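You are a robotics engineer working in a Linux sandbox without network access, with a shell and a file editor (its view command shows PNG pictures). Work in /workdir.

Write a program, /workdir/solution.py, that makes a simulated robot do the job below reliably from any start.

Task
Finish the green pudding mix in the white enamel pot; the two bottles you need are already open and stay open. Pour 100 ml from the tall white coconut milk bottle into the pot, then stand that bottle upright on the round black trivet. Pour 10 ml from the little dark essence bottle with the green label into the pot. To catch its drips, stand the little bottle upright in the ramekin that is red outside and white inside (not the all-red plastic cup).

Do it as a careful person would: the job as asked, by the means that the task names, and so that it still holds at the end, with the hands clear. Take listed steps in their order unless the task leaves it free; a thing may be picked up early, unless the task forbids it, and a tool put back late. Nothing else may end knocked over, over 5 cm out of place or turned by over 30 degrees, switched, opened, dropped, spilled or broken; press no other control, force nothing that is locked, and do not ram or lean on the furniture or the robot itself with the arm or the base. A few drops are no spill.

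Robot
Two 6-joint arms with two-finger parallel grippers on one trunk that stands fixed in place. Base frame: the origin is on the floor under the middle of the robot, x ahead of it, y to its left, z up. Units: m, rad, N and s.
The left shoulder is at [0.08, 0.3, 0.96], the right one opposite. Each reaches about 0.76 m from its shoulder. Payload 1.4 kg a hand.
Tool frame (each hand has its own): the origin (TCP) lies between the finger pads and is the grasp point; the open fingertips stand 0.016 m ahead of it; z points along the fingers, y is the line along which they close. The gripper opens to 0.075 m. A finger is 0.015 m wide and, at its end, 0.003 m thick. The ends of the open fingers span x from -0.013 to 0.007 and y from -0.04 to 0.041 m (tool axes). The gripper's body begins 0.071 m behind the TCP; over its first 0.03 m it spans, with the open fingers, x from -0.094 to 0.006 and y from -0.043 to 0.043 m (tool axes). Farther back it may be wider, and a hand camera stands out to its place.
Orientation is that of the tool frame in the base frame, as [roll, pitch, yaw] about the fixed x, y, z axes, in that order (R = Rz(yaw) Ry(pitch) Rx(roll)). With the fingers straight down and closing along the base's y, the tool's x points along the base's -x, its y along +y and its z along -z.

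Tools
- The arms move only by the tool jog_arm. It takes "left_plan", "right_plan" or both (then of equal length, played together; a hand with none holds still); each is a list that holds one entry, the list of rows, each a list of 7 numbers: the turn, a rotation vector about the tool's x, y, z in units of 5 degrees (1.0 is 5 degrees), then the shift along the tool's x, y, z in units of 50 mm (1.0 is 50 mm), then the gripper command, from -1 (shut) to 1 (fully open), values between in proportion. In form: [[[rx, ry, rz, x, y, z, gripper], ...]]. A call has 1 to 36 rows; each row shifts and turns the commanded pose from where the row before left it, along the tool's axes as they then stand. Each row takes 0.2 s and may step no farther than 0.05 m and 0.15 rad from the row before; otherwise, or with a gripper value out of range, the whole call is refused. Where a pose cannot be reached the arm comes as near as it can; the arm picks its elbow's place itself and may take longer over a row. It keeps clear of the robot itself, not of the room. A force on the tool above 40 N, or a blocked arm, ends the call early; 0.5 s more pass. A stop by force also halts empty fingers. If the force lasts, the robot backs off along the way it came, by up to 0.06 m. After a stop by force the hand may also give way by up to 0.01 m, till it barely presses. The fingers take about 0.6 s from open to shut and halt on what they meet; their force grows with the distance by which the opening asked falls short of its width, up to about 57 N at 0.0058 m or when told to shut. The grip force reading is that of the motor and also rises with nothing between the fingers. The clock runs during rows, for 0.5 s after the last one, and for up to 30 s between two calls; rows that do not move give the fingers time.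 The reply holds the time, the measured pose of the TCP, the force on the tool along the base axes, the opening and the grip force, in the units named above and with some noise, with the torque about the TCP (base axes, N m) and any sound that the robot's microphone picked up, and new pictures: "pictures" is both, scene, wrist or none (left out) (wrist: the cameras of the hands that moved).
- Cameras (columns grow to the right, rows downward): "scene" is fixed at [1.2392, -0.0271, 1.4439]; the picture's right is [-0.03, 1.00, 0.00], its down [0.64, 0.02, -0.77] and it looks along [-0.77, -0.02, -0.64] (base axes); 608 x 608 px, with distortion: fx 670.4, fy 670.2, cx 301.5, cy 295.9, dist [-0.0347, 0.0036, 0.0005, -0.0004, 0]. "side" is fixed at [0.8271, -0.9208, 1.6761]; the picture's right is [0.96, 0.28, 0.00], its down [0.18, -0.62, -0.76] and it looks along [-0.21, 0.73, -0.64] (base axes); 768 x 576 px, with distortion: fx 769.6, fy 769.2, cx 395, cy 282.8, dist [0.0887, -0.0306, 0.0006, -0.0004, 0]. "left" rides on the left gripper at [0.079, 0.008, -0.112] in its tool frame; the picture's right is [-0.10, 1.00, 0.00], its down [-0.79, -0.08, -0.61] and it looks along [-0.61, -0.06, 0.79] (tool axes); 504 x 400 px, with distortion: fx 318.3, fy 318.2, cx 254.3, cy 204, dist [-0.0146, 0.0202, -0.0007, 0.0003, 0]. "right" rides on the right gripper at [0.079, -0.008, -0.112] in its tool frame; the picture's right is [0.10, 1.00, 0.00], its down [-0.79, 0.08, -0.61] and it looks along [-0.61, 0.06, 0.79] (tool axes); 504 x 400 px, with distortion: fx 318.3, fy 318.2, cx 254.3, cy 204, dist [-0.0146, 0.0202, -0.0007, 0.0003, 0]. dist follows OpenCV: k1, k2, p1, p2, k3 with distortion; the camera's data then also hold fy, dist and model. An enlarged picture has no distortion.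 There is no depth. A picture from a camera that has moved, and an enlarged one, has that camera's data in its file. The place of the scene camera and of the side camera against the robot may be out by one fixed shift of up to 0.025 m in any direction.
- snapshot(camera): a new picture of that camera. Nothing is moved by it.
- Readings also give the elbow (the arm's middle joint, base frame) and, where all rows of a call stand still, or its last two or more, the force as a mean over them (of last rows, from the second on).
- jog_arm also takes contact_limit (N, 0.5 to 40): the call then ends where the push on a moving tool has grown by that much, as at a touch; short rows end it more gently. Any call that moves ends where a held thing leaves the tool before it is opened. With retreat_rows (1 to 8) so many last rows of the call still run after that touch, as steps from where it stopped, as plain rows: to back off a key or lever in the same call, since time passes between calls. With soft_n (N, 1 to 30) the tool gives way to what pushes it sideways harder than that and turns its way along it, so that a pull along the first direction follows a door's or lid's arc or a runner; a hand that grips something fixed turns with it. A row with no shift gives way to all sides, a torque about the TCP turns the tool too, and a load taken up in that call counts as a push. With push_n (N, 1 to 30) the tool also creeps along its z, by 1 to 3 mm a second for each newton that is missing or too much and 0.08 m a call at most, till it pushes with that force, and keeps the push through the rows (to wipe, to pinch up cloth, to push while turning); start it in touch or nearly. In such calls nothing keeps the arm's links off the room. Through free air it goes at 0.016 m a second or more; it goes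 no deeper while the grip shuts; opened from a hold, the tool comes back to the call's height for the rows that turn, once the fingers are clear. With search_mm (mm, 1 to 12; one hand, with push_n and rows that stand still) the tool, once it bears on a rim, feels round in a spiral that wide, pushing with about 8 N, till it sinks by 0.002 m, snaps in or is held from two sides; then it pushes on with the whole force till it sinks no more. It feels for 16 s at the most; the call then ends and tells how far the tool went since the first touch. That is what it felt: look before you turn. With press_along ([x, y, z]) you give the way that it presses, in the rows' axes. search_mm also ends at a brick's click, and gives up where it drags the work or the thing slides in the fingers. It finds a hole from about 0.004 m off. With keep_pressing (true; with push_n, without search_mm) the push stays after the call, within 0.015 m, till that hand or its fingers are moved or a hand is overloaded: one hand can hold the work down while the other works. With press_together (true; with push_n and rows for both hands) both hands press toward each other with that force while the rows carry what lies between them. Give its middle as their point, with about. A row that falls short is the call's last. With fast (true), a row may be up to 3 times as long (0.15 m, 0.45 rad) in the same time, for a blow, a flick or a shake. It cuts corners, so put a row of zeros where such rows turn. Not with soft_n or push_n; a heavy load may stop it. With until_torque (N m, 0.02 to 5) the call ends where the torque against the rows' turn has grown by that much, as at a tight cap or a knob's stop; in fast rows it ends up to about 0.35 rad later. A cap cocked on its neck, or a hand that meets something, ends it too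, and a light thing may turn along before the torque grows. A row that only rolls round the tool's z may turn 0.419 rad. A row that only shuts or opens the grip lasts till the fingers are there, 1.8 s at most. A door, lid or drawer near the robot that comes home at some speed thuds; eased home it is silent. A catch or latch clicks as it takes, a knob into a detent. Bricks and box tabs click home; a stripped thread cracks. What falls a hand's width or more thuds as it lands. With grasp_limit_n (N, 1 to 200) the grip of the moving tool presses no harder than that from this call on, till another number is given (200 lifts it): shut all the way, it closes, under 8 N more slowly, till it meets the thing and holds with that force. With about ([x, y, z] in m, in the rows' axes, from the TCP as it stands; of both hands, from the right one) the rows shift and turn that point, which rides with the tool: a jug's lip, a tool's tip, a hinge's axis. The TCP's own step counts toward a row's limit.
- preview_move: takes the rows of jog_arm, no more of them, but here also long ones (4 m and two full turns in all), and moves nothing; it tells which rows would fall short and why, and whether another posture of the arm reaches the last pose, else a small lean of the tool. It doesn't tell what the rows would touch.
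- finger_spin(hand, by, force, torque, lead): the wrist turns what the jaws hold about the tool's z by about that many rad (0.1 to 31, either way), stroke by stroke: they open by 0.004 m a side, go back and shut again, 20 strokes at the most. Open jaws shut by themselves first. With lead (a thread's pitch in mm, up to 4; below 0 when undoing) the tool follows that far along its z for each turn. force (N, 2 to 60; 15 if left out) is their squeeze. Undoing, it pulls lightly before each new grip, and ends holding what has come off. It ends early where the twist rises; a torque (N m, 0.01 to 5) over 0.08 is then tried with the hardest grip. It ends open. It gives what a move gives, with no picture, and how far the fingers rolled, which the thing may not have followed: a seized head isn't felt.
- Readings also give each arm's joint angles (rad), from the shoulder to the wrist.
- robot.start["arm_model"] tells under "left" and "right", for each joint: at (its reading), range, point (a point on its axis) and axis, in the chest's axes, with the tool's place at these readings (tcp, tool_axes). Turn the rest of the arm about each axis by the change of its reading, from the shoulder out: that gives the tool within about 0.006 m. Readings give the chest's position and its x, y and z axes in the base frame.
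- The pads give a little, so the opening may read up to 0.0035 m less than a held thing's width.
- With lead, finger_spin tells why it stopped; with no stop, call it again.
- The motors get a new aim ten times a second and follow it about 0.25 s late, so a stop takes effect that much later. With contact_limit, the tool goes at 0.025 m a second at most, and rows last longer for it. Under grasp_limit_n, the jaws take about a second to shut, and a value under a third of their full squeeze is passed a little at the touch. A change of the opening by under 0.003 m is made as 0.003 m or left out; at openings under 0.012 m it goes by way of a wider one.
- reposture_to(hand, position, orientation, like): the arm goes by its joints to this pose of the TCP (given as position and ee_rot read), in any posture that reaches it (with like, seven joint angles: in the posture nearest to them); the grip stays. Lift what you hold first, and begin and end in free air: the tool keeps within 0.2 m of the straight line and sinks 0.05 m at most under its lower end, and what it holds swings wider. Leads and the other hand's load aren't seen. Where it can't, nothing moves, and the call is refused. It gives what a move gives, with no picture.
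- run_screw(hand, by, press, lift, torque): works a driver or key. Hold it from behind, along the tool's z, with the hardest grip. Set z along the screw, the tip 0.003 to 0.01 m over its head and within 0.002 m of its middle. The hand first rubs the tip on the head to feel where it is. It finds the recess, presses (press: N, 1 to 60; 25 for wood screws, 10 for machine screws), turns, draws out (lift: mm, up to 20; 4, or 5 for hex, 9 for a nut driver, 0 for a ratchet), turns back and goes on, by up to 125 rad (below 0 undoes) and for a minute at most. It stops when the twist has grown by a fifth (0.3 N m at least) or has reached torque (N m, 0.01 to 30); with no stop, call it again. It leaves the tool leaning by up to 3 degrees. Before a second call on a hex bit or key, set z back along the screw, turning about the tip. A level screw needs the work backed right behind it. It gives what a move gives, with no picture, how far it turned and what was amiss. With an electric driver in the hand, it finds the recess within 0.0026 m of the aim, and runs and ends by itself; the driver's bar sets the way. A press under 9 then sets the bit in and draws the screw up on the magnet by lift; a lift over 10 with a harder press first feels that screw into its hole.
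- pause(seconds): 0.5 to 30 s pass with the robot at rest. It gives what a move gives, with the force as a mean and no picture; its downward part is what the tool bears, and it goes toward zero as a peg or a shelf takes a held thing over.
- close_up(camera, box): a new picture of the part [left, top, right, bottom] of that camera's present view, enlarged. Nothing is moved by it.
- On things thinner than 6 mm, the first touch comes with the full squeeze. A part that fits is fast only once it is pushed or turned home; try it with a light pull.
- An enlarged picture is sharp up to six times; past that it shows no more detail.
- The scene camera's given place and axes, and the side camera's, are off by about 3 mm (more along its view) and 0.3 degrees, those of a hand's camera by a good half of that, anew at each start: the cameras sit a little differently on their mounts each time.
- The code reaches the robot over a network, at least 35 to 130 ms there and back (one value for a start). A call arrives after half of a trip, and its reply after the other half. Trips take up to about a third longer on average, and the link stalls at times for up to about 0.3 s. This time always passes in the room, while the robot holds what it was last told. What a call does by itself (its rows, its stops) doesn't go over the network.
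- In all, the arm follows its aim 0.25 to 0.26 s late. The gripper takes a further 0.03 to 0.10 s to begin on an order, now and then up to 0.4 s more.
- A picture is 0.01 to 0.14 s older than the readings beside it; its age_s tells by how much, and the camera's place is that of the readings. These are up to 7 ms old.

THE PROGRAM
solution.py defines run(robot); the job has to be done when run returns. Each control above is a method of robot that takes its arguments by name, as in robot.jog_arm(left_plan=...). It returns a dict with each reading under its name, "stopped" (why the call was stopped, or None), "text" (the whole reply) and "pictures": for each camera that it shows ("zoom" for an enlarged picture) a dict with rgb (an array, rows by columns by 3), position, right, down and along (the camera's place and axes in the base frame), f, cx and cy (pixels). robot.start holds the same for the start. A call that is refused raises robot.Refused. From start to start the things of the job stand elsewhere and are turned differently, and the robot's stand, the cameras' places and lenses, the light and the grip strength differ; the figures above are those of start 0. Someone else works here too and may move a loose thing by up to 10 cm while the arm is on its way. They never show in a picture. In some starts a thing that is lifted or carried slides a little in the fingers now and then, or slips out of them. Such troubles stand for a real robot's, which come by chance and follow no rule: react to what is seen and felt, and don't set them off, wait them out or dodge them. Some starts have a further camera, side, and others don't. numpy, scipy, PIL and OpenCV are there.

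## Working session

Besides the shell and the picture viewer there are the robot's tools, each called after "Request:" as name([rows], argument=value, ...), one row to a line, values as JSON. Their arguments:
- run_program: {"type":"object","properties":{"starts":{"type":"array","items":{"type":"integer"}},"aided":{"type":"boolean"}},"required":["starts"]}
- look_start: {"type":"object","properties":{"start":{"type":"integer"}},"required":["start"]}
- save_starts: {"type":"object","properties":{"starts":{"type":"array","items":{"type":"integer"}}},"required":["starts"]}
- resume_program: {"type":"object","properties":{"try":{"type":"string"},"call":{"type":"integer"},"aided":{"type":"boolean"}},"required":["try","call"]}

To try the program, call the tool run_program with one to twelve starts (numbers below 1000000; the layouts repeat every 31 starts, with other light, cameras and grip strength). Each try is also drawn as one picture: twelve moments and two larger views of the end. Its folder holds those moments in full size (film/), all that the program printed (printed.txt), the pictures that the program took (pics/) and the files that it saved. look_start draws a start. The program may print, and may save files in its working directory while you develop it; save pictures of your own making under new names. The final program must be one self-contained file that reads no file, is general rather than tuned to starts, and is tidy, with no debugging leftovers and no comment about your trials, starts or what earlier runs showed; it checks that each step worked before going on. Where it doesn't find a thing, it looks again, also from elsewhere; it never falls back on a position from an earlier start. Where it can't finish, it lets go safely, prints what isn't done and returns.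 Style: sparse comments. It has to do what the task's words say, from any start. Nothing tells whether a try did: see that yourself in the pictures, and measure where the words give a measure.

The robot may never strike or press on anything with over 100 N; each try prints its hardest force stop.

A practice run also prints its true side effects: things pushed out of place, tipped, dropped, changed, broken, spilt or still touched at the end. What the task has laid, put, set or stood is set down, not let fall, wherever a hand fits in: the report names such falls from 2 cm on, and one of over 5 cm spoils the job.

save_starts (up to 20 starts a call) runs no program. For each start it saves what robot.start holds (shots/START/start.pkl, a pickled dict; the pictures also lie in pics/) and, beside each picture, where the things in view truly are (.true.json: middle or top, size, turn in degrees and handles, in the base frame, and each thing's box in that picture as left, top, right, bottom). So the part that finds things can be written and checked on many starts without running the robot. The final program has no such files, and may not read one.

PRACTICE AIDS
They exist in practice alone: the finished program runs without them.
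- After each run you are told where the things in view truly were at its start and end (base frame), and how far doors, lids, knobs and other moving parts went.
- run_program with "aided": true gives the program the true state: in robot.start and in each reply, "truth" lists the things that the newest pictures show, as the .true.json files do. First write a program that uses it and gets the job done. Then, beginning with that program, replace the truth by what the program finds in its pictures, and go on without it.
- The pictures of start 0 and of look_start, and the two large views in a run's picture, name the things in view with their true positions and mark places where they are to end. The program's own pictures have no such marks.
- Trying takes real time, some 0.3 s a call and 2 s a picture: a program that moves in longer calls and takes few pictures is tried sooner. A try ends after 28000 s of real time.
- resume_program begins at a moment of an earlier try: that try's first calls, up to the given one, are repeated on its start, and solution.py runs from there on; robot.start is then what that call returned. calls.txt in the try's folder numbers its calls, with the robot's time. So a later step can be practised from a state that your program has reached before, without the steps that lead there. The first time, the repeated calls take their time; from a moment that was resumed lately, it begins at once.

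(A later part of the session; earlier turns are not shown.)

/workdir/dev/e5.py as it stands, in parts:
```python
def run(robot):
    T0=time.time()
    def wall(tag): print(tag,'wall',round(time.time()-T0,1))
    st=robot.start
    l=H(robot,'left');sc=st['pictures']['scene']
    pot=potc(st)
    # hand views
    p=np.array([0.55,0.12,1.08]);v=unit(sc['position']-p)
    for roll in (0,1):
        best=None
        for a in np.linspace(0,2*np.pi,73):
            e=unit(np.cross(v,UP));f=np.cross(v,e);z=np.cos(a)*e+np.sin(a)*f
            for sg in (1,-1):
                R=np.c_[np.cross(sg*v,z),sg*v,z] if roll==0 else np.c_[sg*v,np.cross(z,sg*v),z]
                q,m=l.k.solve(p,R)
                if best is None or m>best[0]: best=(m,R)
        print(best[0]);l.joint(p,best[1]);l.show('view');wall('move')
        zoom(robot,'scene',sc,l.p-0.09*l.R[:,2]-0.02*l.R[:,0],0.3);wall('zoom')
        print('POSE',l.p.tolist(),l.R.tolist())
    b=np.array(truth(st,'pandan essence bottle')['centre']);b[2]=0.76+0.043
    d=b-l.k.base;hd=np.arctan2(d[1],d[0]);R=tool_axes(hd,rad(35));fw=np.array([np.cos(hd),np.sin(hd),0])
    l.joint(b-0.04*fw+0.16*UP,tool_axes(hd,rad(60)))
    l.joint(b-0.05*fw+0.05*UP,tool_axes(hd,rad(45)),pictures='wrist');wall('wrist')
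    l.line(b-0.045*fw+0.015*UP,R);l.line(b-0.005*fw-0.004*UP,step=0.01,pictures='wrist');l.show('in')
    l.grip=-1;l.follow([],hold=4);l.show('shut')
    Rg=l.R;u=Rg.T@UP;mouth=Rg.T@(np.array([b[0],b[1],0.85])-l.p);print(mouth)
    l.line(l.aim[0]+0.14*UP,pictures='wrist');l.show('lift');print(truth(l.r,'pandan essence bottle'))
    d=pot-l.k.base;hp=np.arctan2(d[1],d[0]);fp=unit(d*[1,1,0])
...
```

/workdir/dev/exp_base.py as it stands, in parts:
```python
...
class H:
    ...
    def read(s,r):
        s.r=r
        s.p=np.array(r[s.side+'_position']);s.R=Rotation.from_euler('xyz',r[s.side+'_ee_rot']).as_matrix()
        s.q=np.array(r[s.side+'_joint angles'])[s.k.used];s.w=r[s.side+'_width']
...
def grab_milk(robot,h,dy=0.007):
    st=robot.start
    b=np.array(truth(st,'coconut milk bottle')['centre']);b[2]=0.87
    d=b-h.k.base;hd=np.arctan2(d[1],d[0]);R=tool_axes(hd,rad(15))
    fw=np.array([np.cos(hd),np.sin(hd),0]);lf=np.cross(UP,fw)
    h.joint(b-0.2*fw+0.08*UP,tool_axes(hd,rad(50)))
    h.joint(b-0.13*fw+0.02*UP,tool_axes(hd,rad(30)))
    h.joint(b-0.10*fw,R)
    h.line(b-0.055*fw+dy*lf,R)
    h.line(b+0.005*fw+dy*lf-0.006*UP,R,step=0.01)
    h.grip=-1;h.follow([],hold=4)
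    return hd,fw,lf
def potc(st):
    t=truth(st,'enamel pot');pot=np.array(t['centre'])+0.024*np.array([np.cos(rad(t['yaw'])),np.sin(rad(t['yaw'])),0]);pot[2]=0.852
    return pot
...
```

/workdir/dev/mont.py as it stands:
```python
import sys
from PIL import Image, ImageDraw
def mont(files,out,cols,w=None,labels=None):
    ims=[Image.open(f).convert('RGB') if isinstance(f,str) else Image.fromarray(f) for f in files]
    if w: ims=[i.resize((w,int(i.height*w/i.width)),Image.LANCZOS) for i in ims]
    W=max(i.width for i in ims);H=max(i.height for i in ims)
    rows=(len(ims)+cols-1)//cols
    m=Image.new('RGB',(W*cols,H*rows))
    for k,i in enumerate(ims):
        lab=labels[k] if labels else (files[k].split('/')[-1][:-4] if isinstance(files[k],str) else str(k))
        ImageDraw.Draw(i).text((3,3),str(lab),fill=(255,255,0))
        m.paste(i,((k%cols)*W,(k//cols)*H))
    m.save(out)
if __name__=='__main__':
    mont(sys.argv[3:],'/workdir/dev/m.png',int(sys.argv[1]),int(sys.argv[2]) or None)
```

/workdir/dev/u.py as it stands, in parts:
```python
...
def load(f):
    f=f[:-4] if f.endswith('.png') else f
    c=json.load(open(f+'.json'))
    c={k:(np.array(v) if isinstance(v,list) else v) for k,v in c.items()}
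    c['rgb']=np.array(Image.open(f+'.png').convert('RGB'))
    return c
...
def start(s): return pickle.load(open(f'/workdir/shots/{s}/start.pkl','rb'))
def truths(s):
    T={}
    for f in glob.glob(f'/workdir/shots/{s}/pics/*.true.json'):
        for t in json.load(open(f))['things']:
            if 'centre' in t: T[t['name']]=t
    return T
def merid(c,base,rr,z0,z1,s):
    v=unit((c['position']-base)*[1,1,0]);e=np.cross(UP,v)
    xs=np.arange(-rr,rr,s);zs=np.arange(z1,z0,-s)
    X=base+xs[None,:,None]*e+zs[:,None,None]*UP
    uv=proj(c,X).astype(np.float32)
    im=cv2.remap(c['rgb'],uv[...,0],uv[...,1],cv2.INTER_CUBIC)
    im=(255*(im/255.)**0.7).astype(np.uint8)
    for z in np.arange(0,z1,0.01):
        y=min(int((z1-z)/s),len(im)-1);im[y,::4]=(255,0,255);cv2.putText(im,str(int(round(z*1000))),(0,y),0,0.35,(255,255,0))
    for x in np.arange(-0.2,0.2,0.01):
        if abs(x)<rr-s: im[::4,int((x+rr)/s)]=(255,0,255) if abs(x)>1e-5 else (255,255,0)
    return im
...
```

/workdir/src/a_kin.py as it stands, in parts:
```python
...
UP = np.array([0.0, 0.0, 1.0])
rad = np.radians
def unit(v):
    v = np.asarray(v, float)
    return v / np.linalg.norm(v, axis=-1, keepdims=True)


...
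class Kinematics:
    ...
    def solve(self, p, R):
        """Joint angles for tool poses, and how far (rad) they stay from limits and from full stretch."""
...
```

View /workdir/dev/m.png

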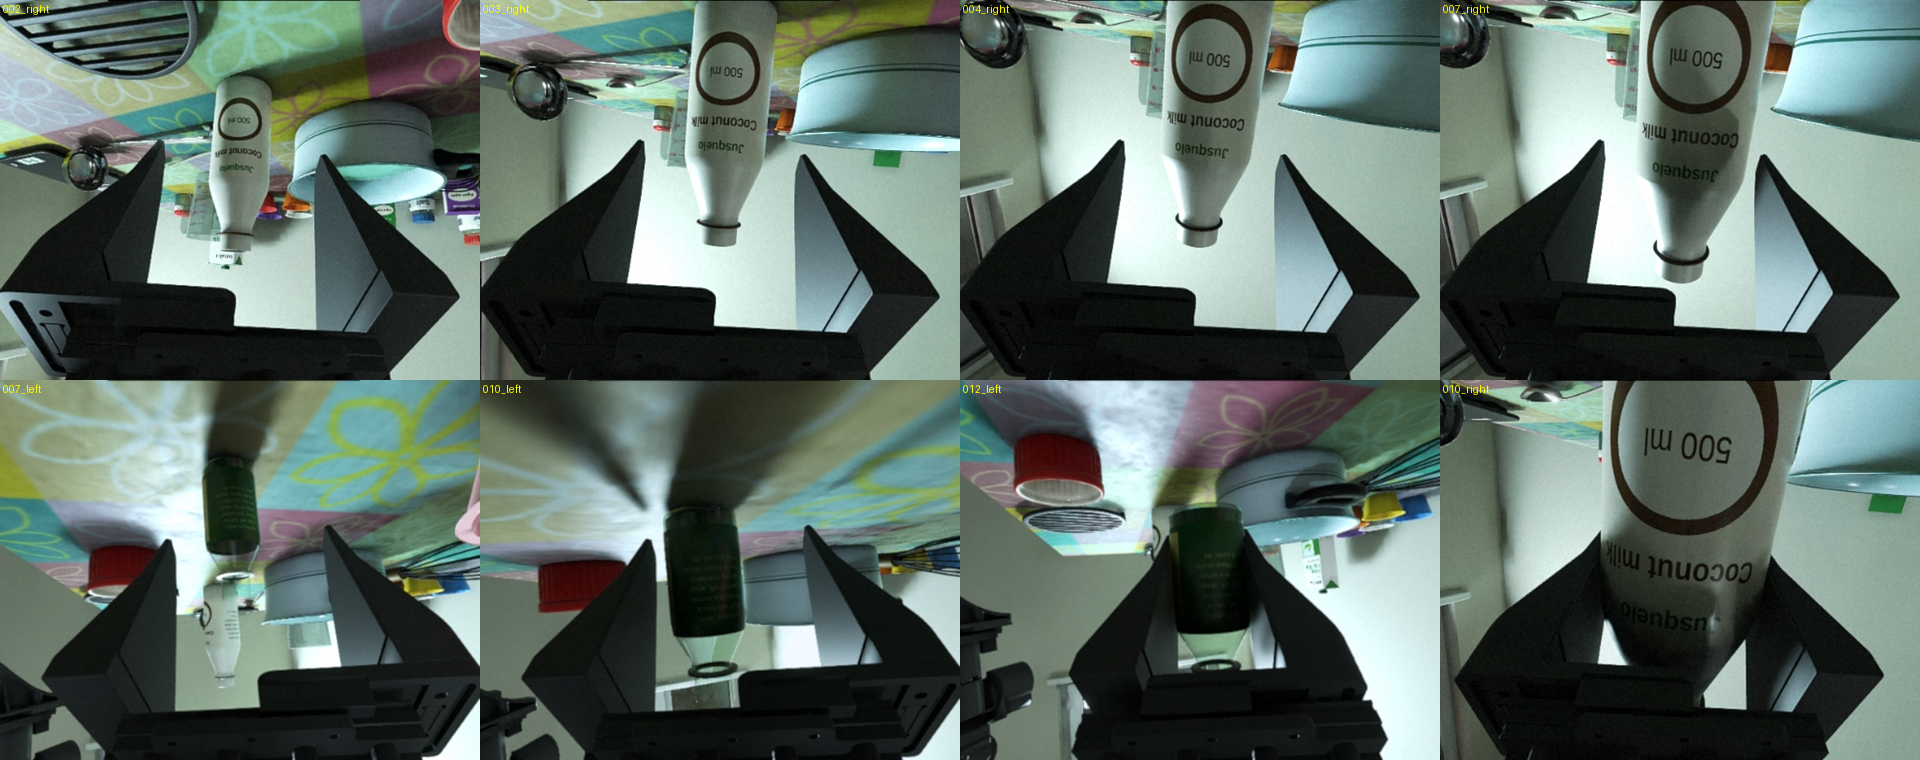

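```bash
cd /workdir; cat > src/b_see.py <<'E'


TABLE = 0.76


def ramp(value, low, high):
    return np.clip((value - low) / (high - low), 0, 1)


def blur(image, sigma):
    return cv2.GaussianBlur(image, (0, 0), sigma)


class View:
    """One picture, freed of distortion, with the place and axes of its camera."""

    def __init__(self, picture, shift=0.0):
        rgb = np.asarray(picture["rgb"], np.float32)
        self.size = np.array(rgb.shape[1::-1])
        self.focal = np.array([picture["f"], picture.get("fy", picture["f"])], float)
        self.middle = np.array([picture["cx"], picture["cy"]], float)
        if "dist" in picture:
            K = np.array([[self.focal[0], 0, self.middle[0]], [0, self.focal[1], self.middle[1]], [0, 0, 1]])
            maps = cv2.initUndistortRectifyMap(K, np.array(picture["dist"], float), None, K, rgb.shape[1::-1], cv2.CV_32FC1)
            rgb = cv2.remap(rgb, *maps, cv2.INTER_CUBIC, borderMode=cv2.BORDER_REPLICATE).clip(0, 255)
        self.rgb = rgb
        self.log = blur(np.log(rgb + 15), 0.7)
        self.eye = np.array(picture["position"], float) + shift
        self.axes = np.array([picture["right"], picture["down"], picture["along"]], float)
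        self.free = np.ones(rgb.shape[:2], np.uint8)
        self.cache = {}

    def project(self, points):
        d = (points - self.eye) @ self.axes.T
        return self.middle + self.focal * d[..., :2] / np.maximum(d[..., 2:], 1e-3)

    def scale(self, point):
        """Pixels to the metre at a point."""
        return self.focal[0] / max((point - self.eye) @ self.axes[2], 0.02)

    def pick(self, image, uv):
        u, v = np.moveaxis(np.clip(uv + 0.5, 0, self.size - 1).astype(int), -1, 0)
        return image[v, u]

    def shows(self, uv):
        return ((uv > 1) & (uv < self.size - 2)).all(-1) & (self.pick(self.free, uv) > 0)

    @staticmethod
    def sample(image, uv):
        at = [uv[..., 1], uv[..., 0]]
        return np.stack([ndimage.map_coordinates(image[..., i], at, order=1, mode="nearest") for i in range(3)], -1)

    def edges(self, sigma):
        """Cosine and sine of twice the edge direction, fading out on faint edges."""
        if sigma not in self.cache:
            gx, gy = (cv2.Sobel(self.log, cv2.CV_32F, *order, scale=1 / 8) for order in ((1, 0), (0, 1)))
            xx, yy, xy = (gx * gx).mean(2), (gy * gy).mean(2), (gx * gy).mean(2)
            self.cache[sigma] = blur(np.dstack([xx - yy, 2 * xy]) / (xx + yy + 0.04 ** 2)[..., None], sigma)
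        return self.cache[sigma]


class Shape:
    """A round thing: its outline as (radius, height) and the circles on it that show as edges."""

    def __init__(self, name, outline, rings, paint, pitch):
        self.name, self.outline, self.paint = name, np.array(outline), paint
        self.radius, self.height = self.outline.max(0)
        rows = []
        for (r0, z0), (r1, z1) in zip(outline, outline[1:]):
            count = round(np.hypot(r1 - r0, z1 - z0) / pitch) if z1 > z0 else 0
            for t in (np.arange(count) + 0.5) / max(count, 1):
                rows += [(r0 + t * (r1 - r0), z0 + t * (z1 - z0), (r1 - r0) / (z1 - z0), 0, side) for side in (-1, 1)]
        for r, z, slope in rings:
            around = np.linspace(0, 2 * np.pi, max(12, round(2 * np.pi * r / pitch)), endpoint=False)
            rows += [(r, z, slope, angle + 0.1, 0) for angle in around]
        self.r, self.z, self.slope, self.angle, self.side = np.array(rows).T

    @staticmethod
    def frame(view, foot, axis):
        high = ((view.eye - foot) * axis).sum(-1, keepdims=True)
        flat = view.eye - foot - high * axis
        far = np.linalg.norm(flat, axis=-1, keepdims=True)
        return np.stack([flat / far, np.cross(axis, flat / far), axis + 0 * flat], -2), far, high

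    def contour(self, view, foot, axis=UP):
        """Pixels, normals and visibility of the edges that the thing shows in these poses."""
        frame, far, high = self.frame(view, foot, axis)
        limit = (self.r + self.slope * (high - self.z)) / far
        ring = self.side == 0
        cos = np.where(ring, np.cos(self.angle), np.clip(limit, -1, 1))
        sin = np.where(ring, np.sin(self.angle), self.side * np.sqrt(1 - cos * cos))
        seen = np.where(ring, cos > np.minimum(limit, self.r / far), np.abs(limit) < 0.8)
        points = np.stack([self.r * cos, self.r * sin, self.z + 0 * cos], -1) @ frame + foot[..., None, :]
        along = np.stack([np.where(ring, -sin, self.slope * cos), np.where(ring, cos, self.slope * sin), ~ring + 0 * cos], -1)
        uv = view.project(points)
        normal = unit(np.cross(points - view.eye, along @ frame) @ view.axes[:2].T + 1e-12)
        return uv, normal, seen, seen & view.shows(uv)

    def edge_score(self, view, foot, axis, sigma):
        uv, n, seen, shown = self.contour(view, foot, axis)
        edges = view.pick(view.edges(sigma), uv)
        match = edges[..., 0] * (n[..., 0] ** 2 - n[..., 1] ** 2) + edges[..., 1] * 2 * n[..., 0] * n[..., 1]
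        return (match * shown).sum(-1) / np.maximum(shown.sum(-1), 0.7 * seen.sum(-1))

    def fit(self, view, foot, axis=UP, spread=(0.05, 0.05, 0.015, 1e-4), reach=0.008):
        """Draws a guessed pose onto the edges near it; spread is its doubt in x, y, z and lean."""
        across = unit(np.cross(axis, view.eye - foot))
        leans = np.array([across, np.cross(axis, across)])
        doubt = np.array([*spread, spread[3]])
        middle = foot + axis * self.height / 2

        def poses(x):
            leaning = unit(axis + (x * doubt)[..., 3:] @ leans)
            return middle + (x * doubt)[..., :3] - leaning * self.height / 2, leaning

        x = np.zeros(5)
        for width in np.geomspace(max(2.5, reach * view.scale(middle)), 1.5, 6):
            uv, normal, _, shown = self.contour(view, *poses(x + np.vstack([np.zeros(5), 1e-3 * np.eye(5)])))
            keep = shown[0]
            if keep.sum() < 10:
                break
            uv, normal = uv[:, keep], normal[0, keep]
            steps = np.linspace(-1.5 * width, 1.5 * width, 2 * int(2 * width) + 3)
            strip = view.sample(view.log, uv[0, :, None] + steps[:, None] * normal[:, None])
            slope = np.linalg.norm(np.gradient(strip, steps, axis=1), axis=2)
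            peak = (slope[:, 1:-1] >= slope[:, :-2]) & (slope[:, 1:-1] > slope[:, 2:])
            merit = peak * slope[:, 1:-1] / (slope[:, 1:-1] + 0.06) * np.exp(-0.5 * (steps[1:-1] / width) ** 2)
            best, rows = merit.argmax(1), np.arange(len(merit))
            a, b, c = (slope[rows, best + i] for i in range(3))
            offset = steps[best + 1] + (steps[1] - steps[0]) * np.clip((c - a) / (2 * (2 * b - a - c) + 1e-9), -0.5, 0.5)
            jacobian = ((uv[1:] - uv[0]) * normal).sum(-1).T / 1e-3
            change = np.zeros(5)
            for _ in range(4):
                miss = (offset - jacobian @ change) / (0.5 * width)
                weight = merit[rows, best] / (1 + miss ** 2) / width ** 2
                change = np.linalg.solve(jacobian.T * weight @ jacobian + np.eye(5), jacobian.T * weight @ offset - x)
            x += change
        return poses(x)


OPEN = -50
MILK = Shape("milk bottle",
             [(0.034, 0.005), (0.034, 0.119), (0.03, 0.138), (0.016, 0.176), (0.016, 0.182), (0.016, 0.198)],
             [(0.033, 0.002, 0), (0.02, 0.179, -0.5), (0.016, 0.198, OPEN)], [], 0.006)
ESSENCE = Shape("essence bottle",
                [(0.0175, 0.004), (0.0175, 0.054), (0.009, 0.07), (0.009, 0.07), (0.009, 0.09)],
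                [(0.0175, 0.005, 0), (0.0175, 0.054, OPEN), (0.012, 0.073, OPEN)], [], 0.004)
POT = Shape("pot",
            [(0.095, 0.008), (0.101, 0.088), (0.105, 0.088), (0.105, 0.092)],
            [(0.093, 0.004, 0.3), (0.105, 0.09, OPEN), (0.101, 0.09, OPEN)], [], 0.014)
RAMEKIN = Shape("ramekin",
                [(0.042, 0.002), (0.045, 0.046)],
                [(0.042, 0.001, 0), (0.043, 0.046, OPEN)], [], 0.006)
TRIVET = Shape("trivet",
               [(0.09, 0.01), (0.09, 0.018)],
               [(0.09, 0.014, OPEN), (0.081, 0.014, OPEN)], [], 0.012)
E
cat > dev/v.py <<'E'
exec(open('/workdir/dev/u.py').read())
exec(open('/workdir/src/b_see.py').read())
NAMES={'coconut milk bottle':MILK,'pandan essence bottle':ESSENCE,'enamel pot':POT,'ramekin':RAMEKIN,'trivet':TRIVET}
def foot_of(t):
    p=np.array(t['centre'],float);p[2]=0.76
    if t['name']=='enamel pot': p+=0.024*np.array([np.cos(rad(t['yaw'])),np.sin(rad(t['yaw'])),0])
    return p
def feet(s):
    T=truths(s)
    if 'trivet' not in T: T={**truths(s+31),**T} if os.path.exists(f'/workdir/shots/{s+31}') else T
    return {NAMES[n]:foot_of(t) for n,t in T.items() if n in NAMES}
def overlay(view,fits,k=2,crop=None,gamma=0.8):
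    im=cv2.resize((255*(view.rgb/255)**gamma).astype(np.uint8),None,fx=k,fy=k,interpolation=cv2.INTER_CUBIC)
    for sh,foot,axis in fits:
        uv,n,seen,shown=sh.contour(view,foot,axis)
        for p in uv[shown]: cv2.circle(im,tuple(int(v) for v in ((p+0.5)*k-0.5)*16),16,(255,0,255),-1,cv2.LINE_AA,4)
    if crop:
        uv=(fits[0][0].contour(view,*fits[0][1:])[0]*k);a=np.maximum(0,uv.min(0)-crop).astype(int);b=(uv.max(0)+crop).astype(int)
        im=im[a[1]:b[1],a[0]:b[0]]
    return im
def grid(L,cols,size,out='dev/m.png',labels=None):
    T=[]
    for i,im in enumerate(L):
        k=size/max(im.shape[:2]) if im.size else 1
        im=cv2.resize(im,None,fx=k,fy=k,interpolation=cv2.INTER_AREA if k<1 else cv2.INTER_CUBIC) if im.size else np.zeros((1,1,3),np.uint8)
        im=np.ascontiguousarray(np.pad(im[:size,:size],((0,max(0,size-im.shape[0])),(0,max(0,size-im.shape[1])),(0,0))))
        if labels: cv2.putText(im,str(labels[i]),(2,13),0,0.45,(255,255,0))
        T.append(im)
    while len(T)%cols: T.append(0*T[0])
    Image.fromarray(np.vstack([np.hstack(T[i:i+cols]) for i in range(0,len(T),cols)])).save(out)
E
cat > dev/t.py <<'E'
exec(open('/workdir/dev/v.py').read())
F=feet(0);L=[]
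for n,sh in zip((2,3,4,5),(MILK,ESSENCE,RAMEKIN,POT)):
    v=View(load(f'runs/003_start0/pics/00{n}_zoom'),np.array([-0.017,0.004,-0.003])*-1)
    t=time.time();f,a=sh.fit(v,F[sh],spread=(0.05,0.05,0.003,1e-4));print(sh.name,(f-F[sh])*1000,sh.edge_score(v,f,a,1.0),time.time()-t)
    L.append(overlay(v,[(sh,f,a)],2,20))
grid(L,2,800)
E
python dev/t.py
```

```text
milk bottle [-4.7696 -0.3692 -0.3531] 0.0009091803438660734 0.0359950065612793
essence bottle [ 1.4218 -1.383  -0.2992] 0.019115933281926904 0.031479597091674805
ramekin [-0.8219 -2.5213  0.1603] 0.003567439175754103 0.030257701873779297
pot [ 0.3336  0.3626 -0.5577] 0.11737132932192718 0.027504920959472656
```

View /workdir/dev/m.png

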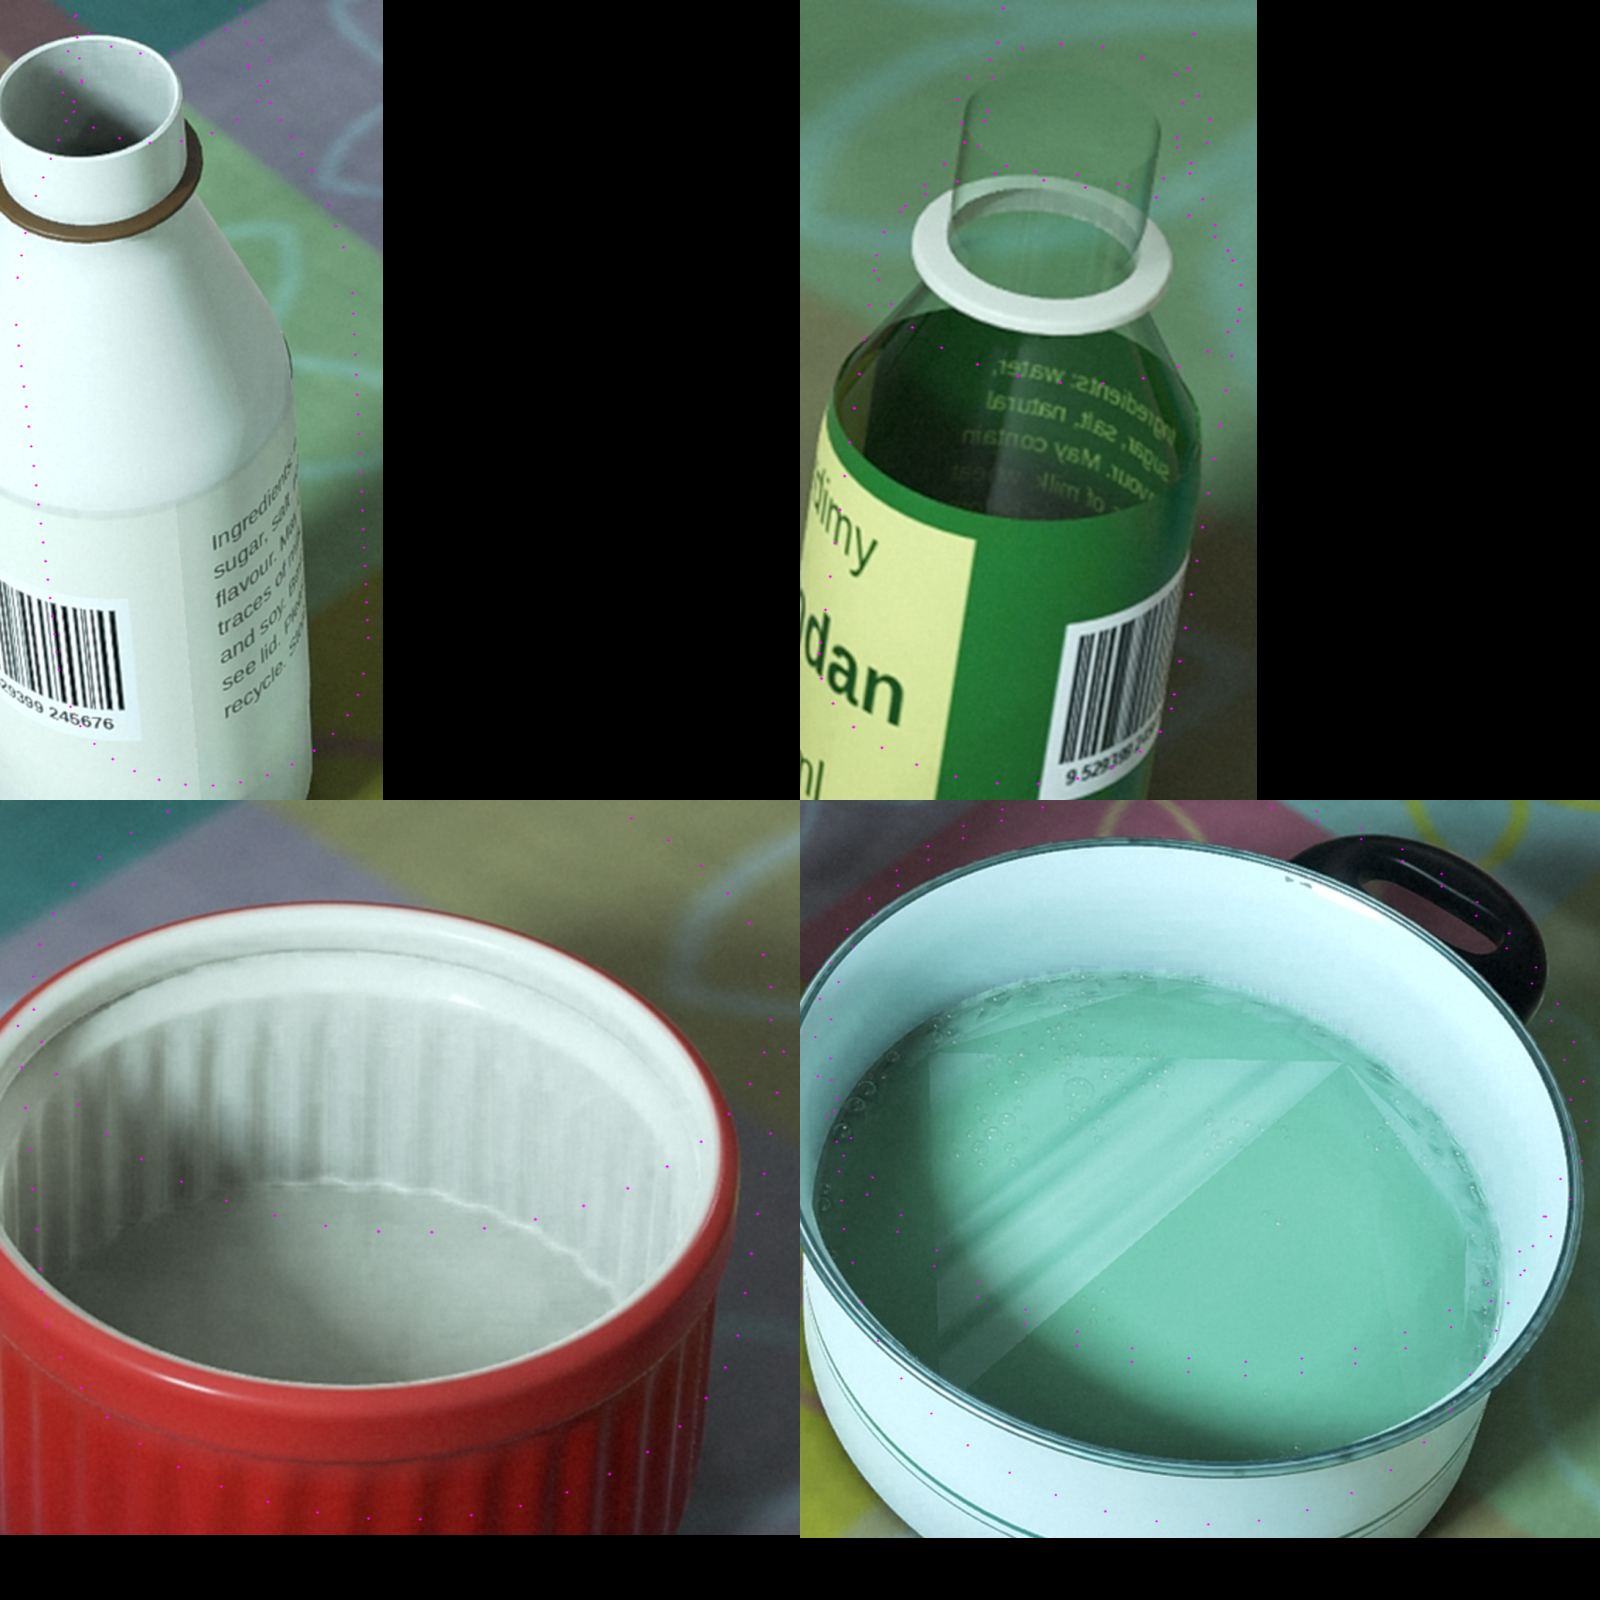

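```bash
cd /workdir; cat > dev/t.py <<'E'
exec(open('/workdir/dev/v.py').read())
def local(v,sh,f,w=0.045,step=0.003):
    g=np.arange(-w,w,step);G=f+np.stack(np.meshgrid(g,g,[0]),-1).reshape(-1,3)
    s=sh.edge_score(v,G,UP,1.5)
    return G[s.argmax()]
out={}
for s in range(40):
    st=start(s);F=feet(s)
    for c in ('scene','side'):
        v=View(st['pictures'][c])
        f=local(v,POT,F[POT]);f,a=POT.fit(v,f,spread=(0.05,0.05,0.02,1e-4),reach=0.005)
        d=f-F[POT];o='%2d %5s %s %.2f |'%(s,c,(d*1000).round(),POT.edge_score(v,f,a,0.7));out[s,c]={POT.name:f}
        for sh in (MILK,ESSENCE,RAMEKIN,TRIVET):
            if sh not in F: continue
            g=local(v,sh,F[sh]+d,0.012,0.002);g,a=sh.fit(v,g,spread=(0.05,0.05,0.001,1e-4),reach=0.003)
            o+=' %s %.2f'%(((g-F[sh]-d)*1000).round()[:2],sh.edge_score(v,g,a,0.7));out[s,c][sh.name]=g
        print(o)
pickle.dump(out,open('dev/fits.pkl','wb'))
E
time python dev/t.py
```

```text
 0 scene [24. -8. 15.] 0.85 | [-1.  4.] 0.69 [10. -2.] 0.47 [5. 2.] 0.87 [1. 5.] 0.60
 0  side [ 11. -17.  18.] 0.71 | [0. 4.] 0.71 [ 5. -1.] 0.57 [4. 3.] 0.89 [1. 6.] 0.62
 1 scene [ -0. -11.  20.] 0.74 | [-2.  5.] 0.72 [7. 0.] 0.49 [6. 2.] 0.89 [-4. 10.] 0.59
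 1  side [-19.  -9.  19.] 0.80 | [0. 4.] 0.70 [5. 1.] 0.44 [6. 1.] 0.86 [2. 7.] 0.45
 2 scene [-22.   4.   9.] 0.72 | [ 4. -1.] 0.62 [ 3. -1.] 0.56 [ 6. -1.] 0.82 [ 4. -1.] 0.60
 2  side [-25.  -7.  23.] 0.76 | [0. 3.] 0.69 [5. 2.] 0.60 [5. 1.] 0.73 [3. 4.] 0.38
 3 scene [ -3. -25.  16.] 0.80 | [-1.  4.] 0.77 [3. 2.] 0.55 [4. 4.] 0.90 [0. 7.] 0.62
 3  side [ 10. -11.  21.] 0.82 | [1. 5.] 0.67 [ 3. -1.] 0.57 [3. 2.] 0.85 [-2.  7.] 0.45
 4 scene [ -2. -22.  25.] 0.77 | [1. 2.] 0.75 [4. 5.] 0.49 [3. 5.] 0.91 [1. 9.] 0.65
 4  side [ -4. -13.   8.] 0.71 | [ 4. -1.] 0.50 [ 2. -0.] 0.50 [4. 0.] 0.85 [ 4. -1.] 0.59
 5 scene [ 8. -0.  9.] 0.64 | [ 5. -2.] 0.83 [-1. -0.] 0.51 [ 3. -4.] 0.91 [ 4. -3.] 0.63
 5  side [ 26. -11.  30.] 0.79 | [-1.  2.] 0.70 [4. 0.] 0.47 [4. 2.] 0.86 [0. 4.] 0.61
 6 scene [ 10. -12.  21.] 0.75 | [1. 5.] 0.69 [7. 1.] 0.49 [4. 3.] 0.88 [1. 8.] 0.65
 6  side [19.  4. 19.] 0.89 | [0. 4.] 0.71 [8. 2.] 0.54 [4. 3.] 0.88 [1. 9.] 0.56
 7 scene [ 7. -7.  9.] 0.69 | [4. 1.] 0.63 [ 1. -1.] 0.69 [ 3. -0.] 0.87 [ 2. -1.] 0.63
 7  side [13. -5.  6.] 0.66 | [-1. -3.] 0.73 [-2. -2.] 0.53 [-1. -4.] 0.80 [ 1. -5.] 0.38
 8 scene [-10.  13.   6.] 0.76 | [2. 3.] 0.86 [0. 3.] 0.40 [2. 2.] 0.90 [3. 4.] 0.60
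 8  side [-16.   5.  20.] 0.74 | [1. 3.] 0.69 [7. 0.] 0.66 [5. 0.] 0.88 [5. 3.] 0.43
 9 scene [-13. -24.  20.] 0.73 | [1. 6.] 0.73 [3. 1.] 0.50 [5. 4.] 0.89 [ 0. 10.] 0.64
 9  side [ -1. -17.  24.] 0.85 | [2. 5.] 0.68 [2. 1.] 0.41 [4. 2.] 0.90 [2. 8.] 0.68
10 scene [-0. -2. 26.] 0.84 | [0. 4.] 0.72 [3. 4.] 0.46 [2. 4.] 0.86 [-1. 11.] 0.62
10  side [-19.  -7.  19.] 0.77 | [-2.  4.] 0.69 [5. 3.] 0.41 [3. 2.] 0.72 [1. 8.] 0.61
11 scene [-15.  -6.  23.] 0.83 | [1. 4.] 0.71 [3. 3.] 0.52 [6. 3.] 0.89 [2. 7.] 0.56
11  side [-19.   0.  11.] 0.53 | [4. 2.] 0.62 [4. 1.] 0.49 [5. 3.] 0.90 [ 5. -1.] 0.64
12 scene [ -7. -32.  28.] 0.77 | [-0.  4.] 0.70 [ 3. -1.] 0.52 [5. 1.] 0.87 [1. 4.] 0.60
12  side [ -9. -11.  13.] 0.70 | [ 1. -4.] 0.76 [-1. -4.] 0.47 [-1. -3.] 0.89 [-1. -5.] 0.50
13 scene [ 9.  4. 21.] 0.87 | [-0.  4.] 0.77 [3. 3.] 0.58 [4. 3.] 0.90 [1. 7.] 0.66
13  side [-0. 16. 14.] 0.65 | [1. 2.] 0.60 [3. 0.] 0.34 [5. 2.] 0.86 [3. 1.] 0.68
14 scene [13. 12. 16.] 0.73 | [-1. -1.] 0.69 [-1. -2.] 0.44 [-1. -2.] 0.88 [-1. -2.] 0.56
14  side [21. -5. 24.] 0.85 | [-0.  5.] 0.79 [6. 0.] 0.47 [4. 4.] 0.90 [-2. 10.] 0.64
15 scene [-4. -3. 21.] 0.80 | [-2.  6.] 0.78 [5. 2.] 0.53 [9. 5.] 0.88 [-1.  8.] 0.61
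15  side [ -5. -11.  22.] 0.81 | [-1.  4.] 0.78 [1. 3.] 0.44 [4. 3.] 0.85 [-1.  4.] 0.65
16 scene [ 0. -5. 24.] 0.72 | [-2.  4.] 0.74 [5. 2.] 0.54 [2. 5.] 0.91 [-3.  9.] 0.54
16  side [ 2. -2. 23.] 0.70 | [-2.  3.] 0.72 [2. 2.] 0.51 [1. 4.] 0.88 [-2.  7.] 0.61
17 scene [ -1. -12.  18.] 0.83 | [-0.  4.] 0.75 [4. 1.] 0.44 [7. 2.] 0.86 [1. 7.] 0.55
17  side [  5. -16.  25.] 0.86 | [1. 3.] 0.72 [3. 2.] 0.44 [5. 3.] 0.69 [2. 7.] 0.62
18 scene [ 22. -19.  21.] 0.80 | [-0.  3.] 0.72 [3. 1.] 0.48 [7. 0.] 0.90 [3. 5.] 0.60
18  side [  4. -16.  13.] 0.64 | [3. 0.] 0.70 [3. 1.] 0.56 [ 4. -1.] 0.76 [3. 2.] 0.60
19 scene [14. -3. 24.] 0.85 | [2. 4.] 0.76 [ 4. -3.] 0.49 [ 5. -1.] 0.79 [4. 4.] 0.47
19  side [14.  8.  9.] 0.71 | [3. 2.] 0.67 [1. 0.] 0.73 [3. 1.] 0.89 [2. 0.] 0.62
20 scene [-20.   2.  27.] 0.80 | [-0.  2.] 0.71 [7. 3.] 0.43 [5. 3.] 0.87 [-1.  7.] 0.33
20  side [-7.  8. 13.] 0.75 | [2. 3.] 0.87 [2. 3.] 0.55 [4. 2.] 0.90 [2. 3.] 0.65
21 scene [ 4.  8. 21.] 0.83 | [-0.  4.] 0.70 [3. 3.] 0.64 [3. 5.] 0.85 [0. 8.] 0.49
21  side [-1. -2. 19.] 0.73 | [-1.  4.] 0.71 [3. 3.] 0.52 [3. 5.] 0.89 [-0.  6.] 0.65
22 scene [-14.  -7.   3.] 0.75 | [ 3. -1.] 0.61 [-1.  0.] 0.52 [ 3. -1.] 0.84 [ 2. -2.] 0.60
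22  side [  4. -23.  24.] 0.85 | [-1.  5.] 0.71 [ 8. -1.] 0.52 [5. 3.] 0.90 [3. 7.] 0.63
23 scene [11. -1. 15.] 0.79 | [-3.  4.] 0.70 [5. 0.] 0.58 [5. 4.] 0.91
23  side [-2. -4. 21.] 0.72 | [0. 4.] 0.73 [2. 1.] 0.39 [4. 2.] 0.67
24 scene [  9. -26.  19.] 0.80 | [-1.  5.] 0.71 [3. 4.] 0.64 [7. 5.] 0.86 [1. 6.] 0.49
24  side [ 3. -6. 19.] 0.69 | [3. 5.] 0.61 [6. 2.] 0.62 [9. 3.] 0.30 [6. 4.] 0.57
25 scene [-22.  -4.  19.] 0.77 | [2. 4.] 0.84 [0. 3.] 0.44 [2. 3.] 0.91 [2. 3.] 0.63
25  side [-14. -11.  23.] 0.73 | [-1.  5.] 0.69 [2. 4.] 0.45 [3. 4.] 0.86 [1. 7.] 0.64
26 scene [-24.  -5.  22.] 0.67 | [-2.  6.] 0.50 [8. 2.] 0.58 [3. 5.] 0.84 [-2.  9.] 0.55
26  side [-10.  -5.   7.] 0.74 | [ 1. -3.] 0.66 [ 1. -1.] 0.53 [ 2. -2.] 0.87 [ 1. -3.] 0.42
27 scene [ 2. -8. 19.] 0.70 | [-2.  2.] 0.56 [ 5. -0.] 0.26 [3. 2.] 0.79
27  side [ -4. -13.   1.] 0.69 | [ 5. -7.] 0.63 [ 1. -1.] 0.41 [ 1. -4.] 0.81
28 scene [-8. -6. 19.] 0.79 | [-2.  5.] 0.76 [4. 4.] 0.52 [3. 4.] 0.90 [-2.  6.] 0.58
28  side [ 3. -7. 21.] 0.87 | [-1.  4.] 0.69 [3. 3.] 0.43 [3. 3.] 0.89 [-0.  6.] 0.62
29 scene [ 2. 12. 24.] 0.82 | [ 4. -1.] 0.70 [ 1. -1.] 0.44 [ 2. -5.] 0.82 [4. 0.] 0.43
29  side [ 4. 16. 10.] 0.68 | [ 2. -2.] 0.60 [-0. -2.] 0.58 [ 1. -3.] 0.82 [-0. -1.] 0.58
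30 scene [12. -9. 20.] 0.75 | [-0.  4.] 0.70 [5. 1.] 0.50 [5. 4.] 0.90 [-0.  7.] 0.56
30  side [25. -7. 28.] 0.85 | [0. 4.] 0.70 [ 2. -0.] 0.49 [3. 2.] 0.91 [1. 6.] 0.64
31 scene [ -8. -12.  23.] 0.81 | [-0.  5.] 0.72 [5. 1.] 0.48 [4. 3.] 0.88 [1. 8.] 0.61
31  side [ -6. -18.  27.] 0.82 | [-1.  4.] 0.73 [3. 4.] 0.37 [3. 3.] 0.90 [-0.  6.] 0.66
32 scene [ -3. -14.  16.] 0.82 | [-1.  2.] 0.75 [ 0. -1.] 0.47 [ 1. -1.] 0.90 [-0.  4.] 0.65
32  side [-13. -17.  19.] 0.79 | [0. 4.] 0.66 [5. 2.] 0.38 [5. 2.] 0.80 [1. 8.] 0.41
33 scene [13. 12. 11.] 0.69 | [ 5. -1.] 0.63 [ 5. -5.] 0.54 [ 8. -2.] 0.83 [ 6. -2.] 0.64
33  side [ 3.  5. 23.] 0.75 | [-2.  2.] 0.69 [6. 2.] 0.62 [6. 2.] 0.89 [2. 4.] 0.43
34 scene [ 24. -17.  24.] 0.83 | [-2.  4.] 0.77 [ 4. -1.] 0.51 [5. 3.] 0.93 [1. 8.] 0.55
34  side [ 21. -22.  26.] 0.77 | [-1.  4.] 0.78 [2. 1.] 0.48 [3. 3.] 0.86 [1. 6.] 0.60
35 scene [  1. -23.  14.] 0.55 | [2. 1.] 0.74 [6. 1.] 0.46 [5. 5.] 0.87 [1. 9.] 0.53
35  side [ 15. -15.  20.] 0.85 | [2. 3.] 0.66 [6. 2.] 0.52 [3. 5.] 0.46 [1. 8.] 0.61
36 scene [18. -5. 29.] 0.67 | [-0.  1.] 0.67 [5. 2.] 0.48 [6. 3.] 0.90 [0. 5.] 0.60
36  side [24.  3. 19.] 0.86 | [-1.  2.] 0.75 [ 6. -1.] 0.51 [5. 3.] 0.93 [1. 5.] 0.50
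37 scene [-5. 15.  4.] 0.71 | [ 4. -2.] 0.82 [-0. -1.] 0.49 [ 3. -4.] 0.90 [ 5. -4.] 0.62
37  side [ 2. 12. 11.] 0.73 | [1. 2.] 0.72 [2. 1.] 0.66 [2. 2.] 0.81 [3. 1.] 0.61
38 scene [ 2. 14.  8.] 0.62 | [ 0. -3.] 0.62 [ 0. -1.] 0.54 [ 2. -2.] 0.83 [-2. -3.] 0.66
38  side [ 5.  5. 23.] 0.88 | [2. 4.] 0.77 [ 4. -6.] 0.54 [ 6. -2.] 0.79 [4. 2.] 0.39
39 scene [-12.  -8.  21.] 0.82 | [1. 5.] 0.73 [3. 2.] 0.46 [4. 2.] 0.90 [2. 6.] 0.57
39  side [-14.  10.   5.] 0.72 | [ 3. -2.] 0.65 [-0. -2.] 0.36 [ 2. -3.] 0.84 [ 2. -4.] 0.57
real	0m8.789s
user	0m8.971s
sys	0m0.292s
```

```bash
cd /workdir; cat >> dev/v.py <<'E'
def local(v,sh,f,w=0.045,step=0.003,sigma=1.5):
    g=np.arange(-w,w,step);G=f+np.stack(np.meshgrid(g,g,[0]),-1).reshape(-1,3)
    return G[sh.edge_score(v,G,UP,sigma).argmax()]
E
sed -i 's/16,(255,0,255)/26,(255,0,255)/' dev/v.py
cat > dev/t.py <<'E'
exec(open('/workdir/dev/v.py').read())
F=feet(0);L=[]
for n,sh in zip((2,3,4,5),(MILK,ESSENCE,RAMEKIN,POT)):
    v=View(load(f'runs/003_start0/pics/00{n}_zoom'))
    g=local(v,sh,F[sh]+[0.017,-0.004,0.003],0.015,0.001,4)
    t=time.time();f,a=sh.fit(v,g,spread=(0.05,0.05,0.02,1e-4),reach=0.002);print(sh.name,(g-F[sh])*1000,(f-F[sh])*1000,sh.edge_score(v,f,a,1.0),time.time()-t)
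    L.append(overlay(v,[(sh,f,a)],2,20))
grid(L,2,900)
E
python dev/t.py
```

```text
milk bottle [13. -6.  3.] [17.1964 -5.3515  7.3626] 0.6034756034766856 0.02438068389892578
essence bottle [16. -6.  3.] [ 6.6536 -4.0596 -3.1426] 0.45934420403766424 0.02513742446899414
ramekin [16. -6.  3.] [17.3754 -5.878   3.6837] 0.6848773716227129 0.02589702606201172
pot [16. -6.  3.] [18.834  -5.453   5.8068] 0.5829778842602894 0.0249326229095459
```

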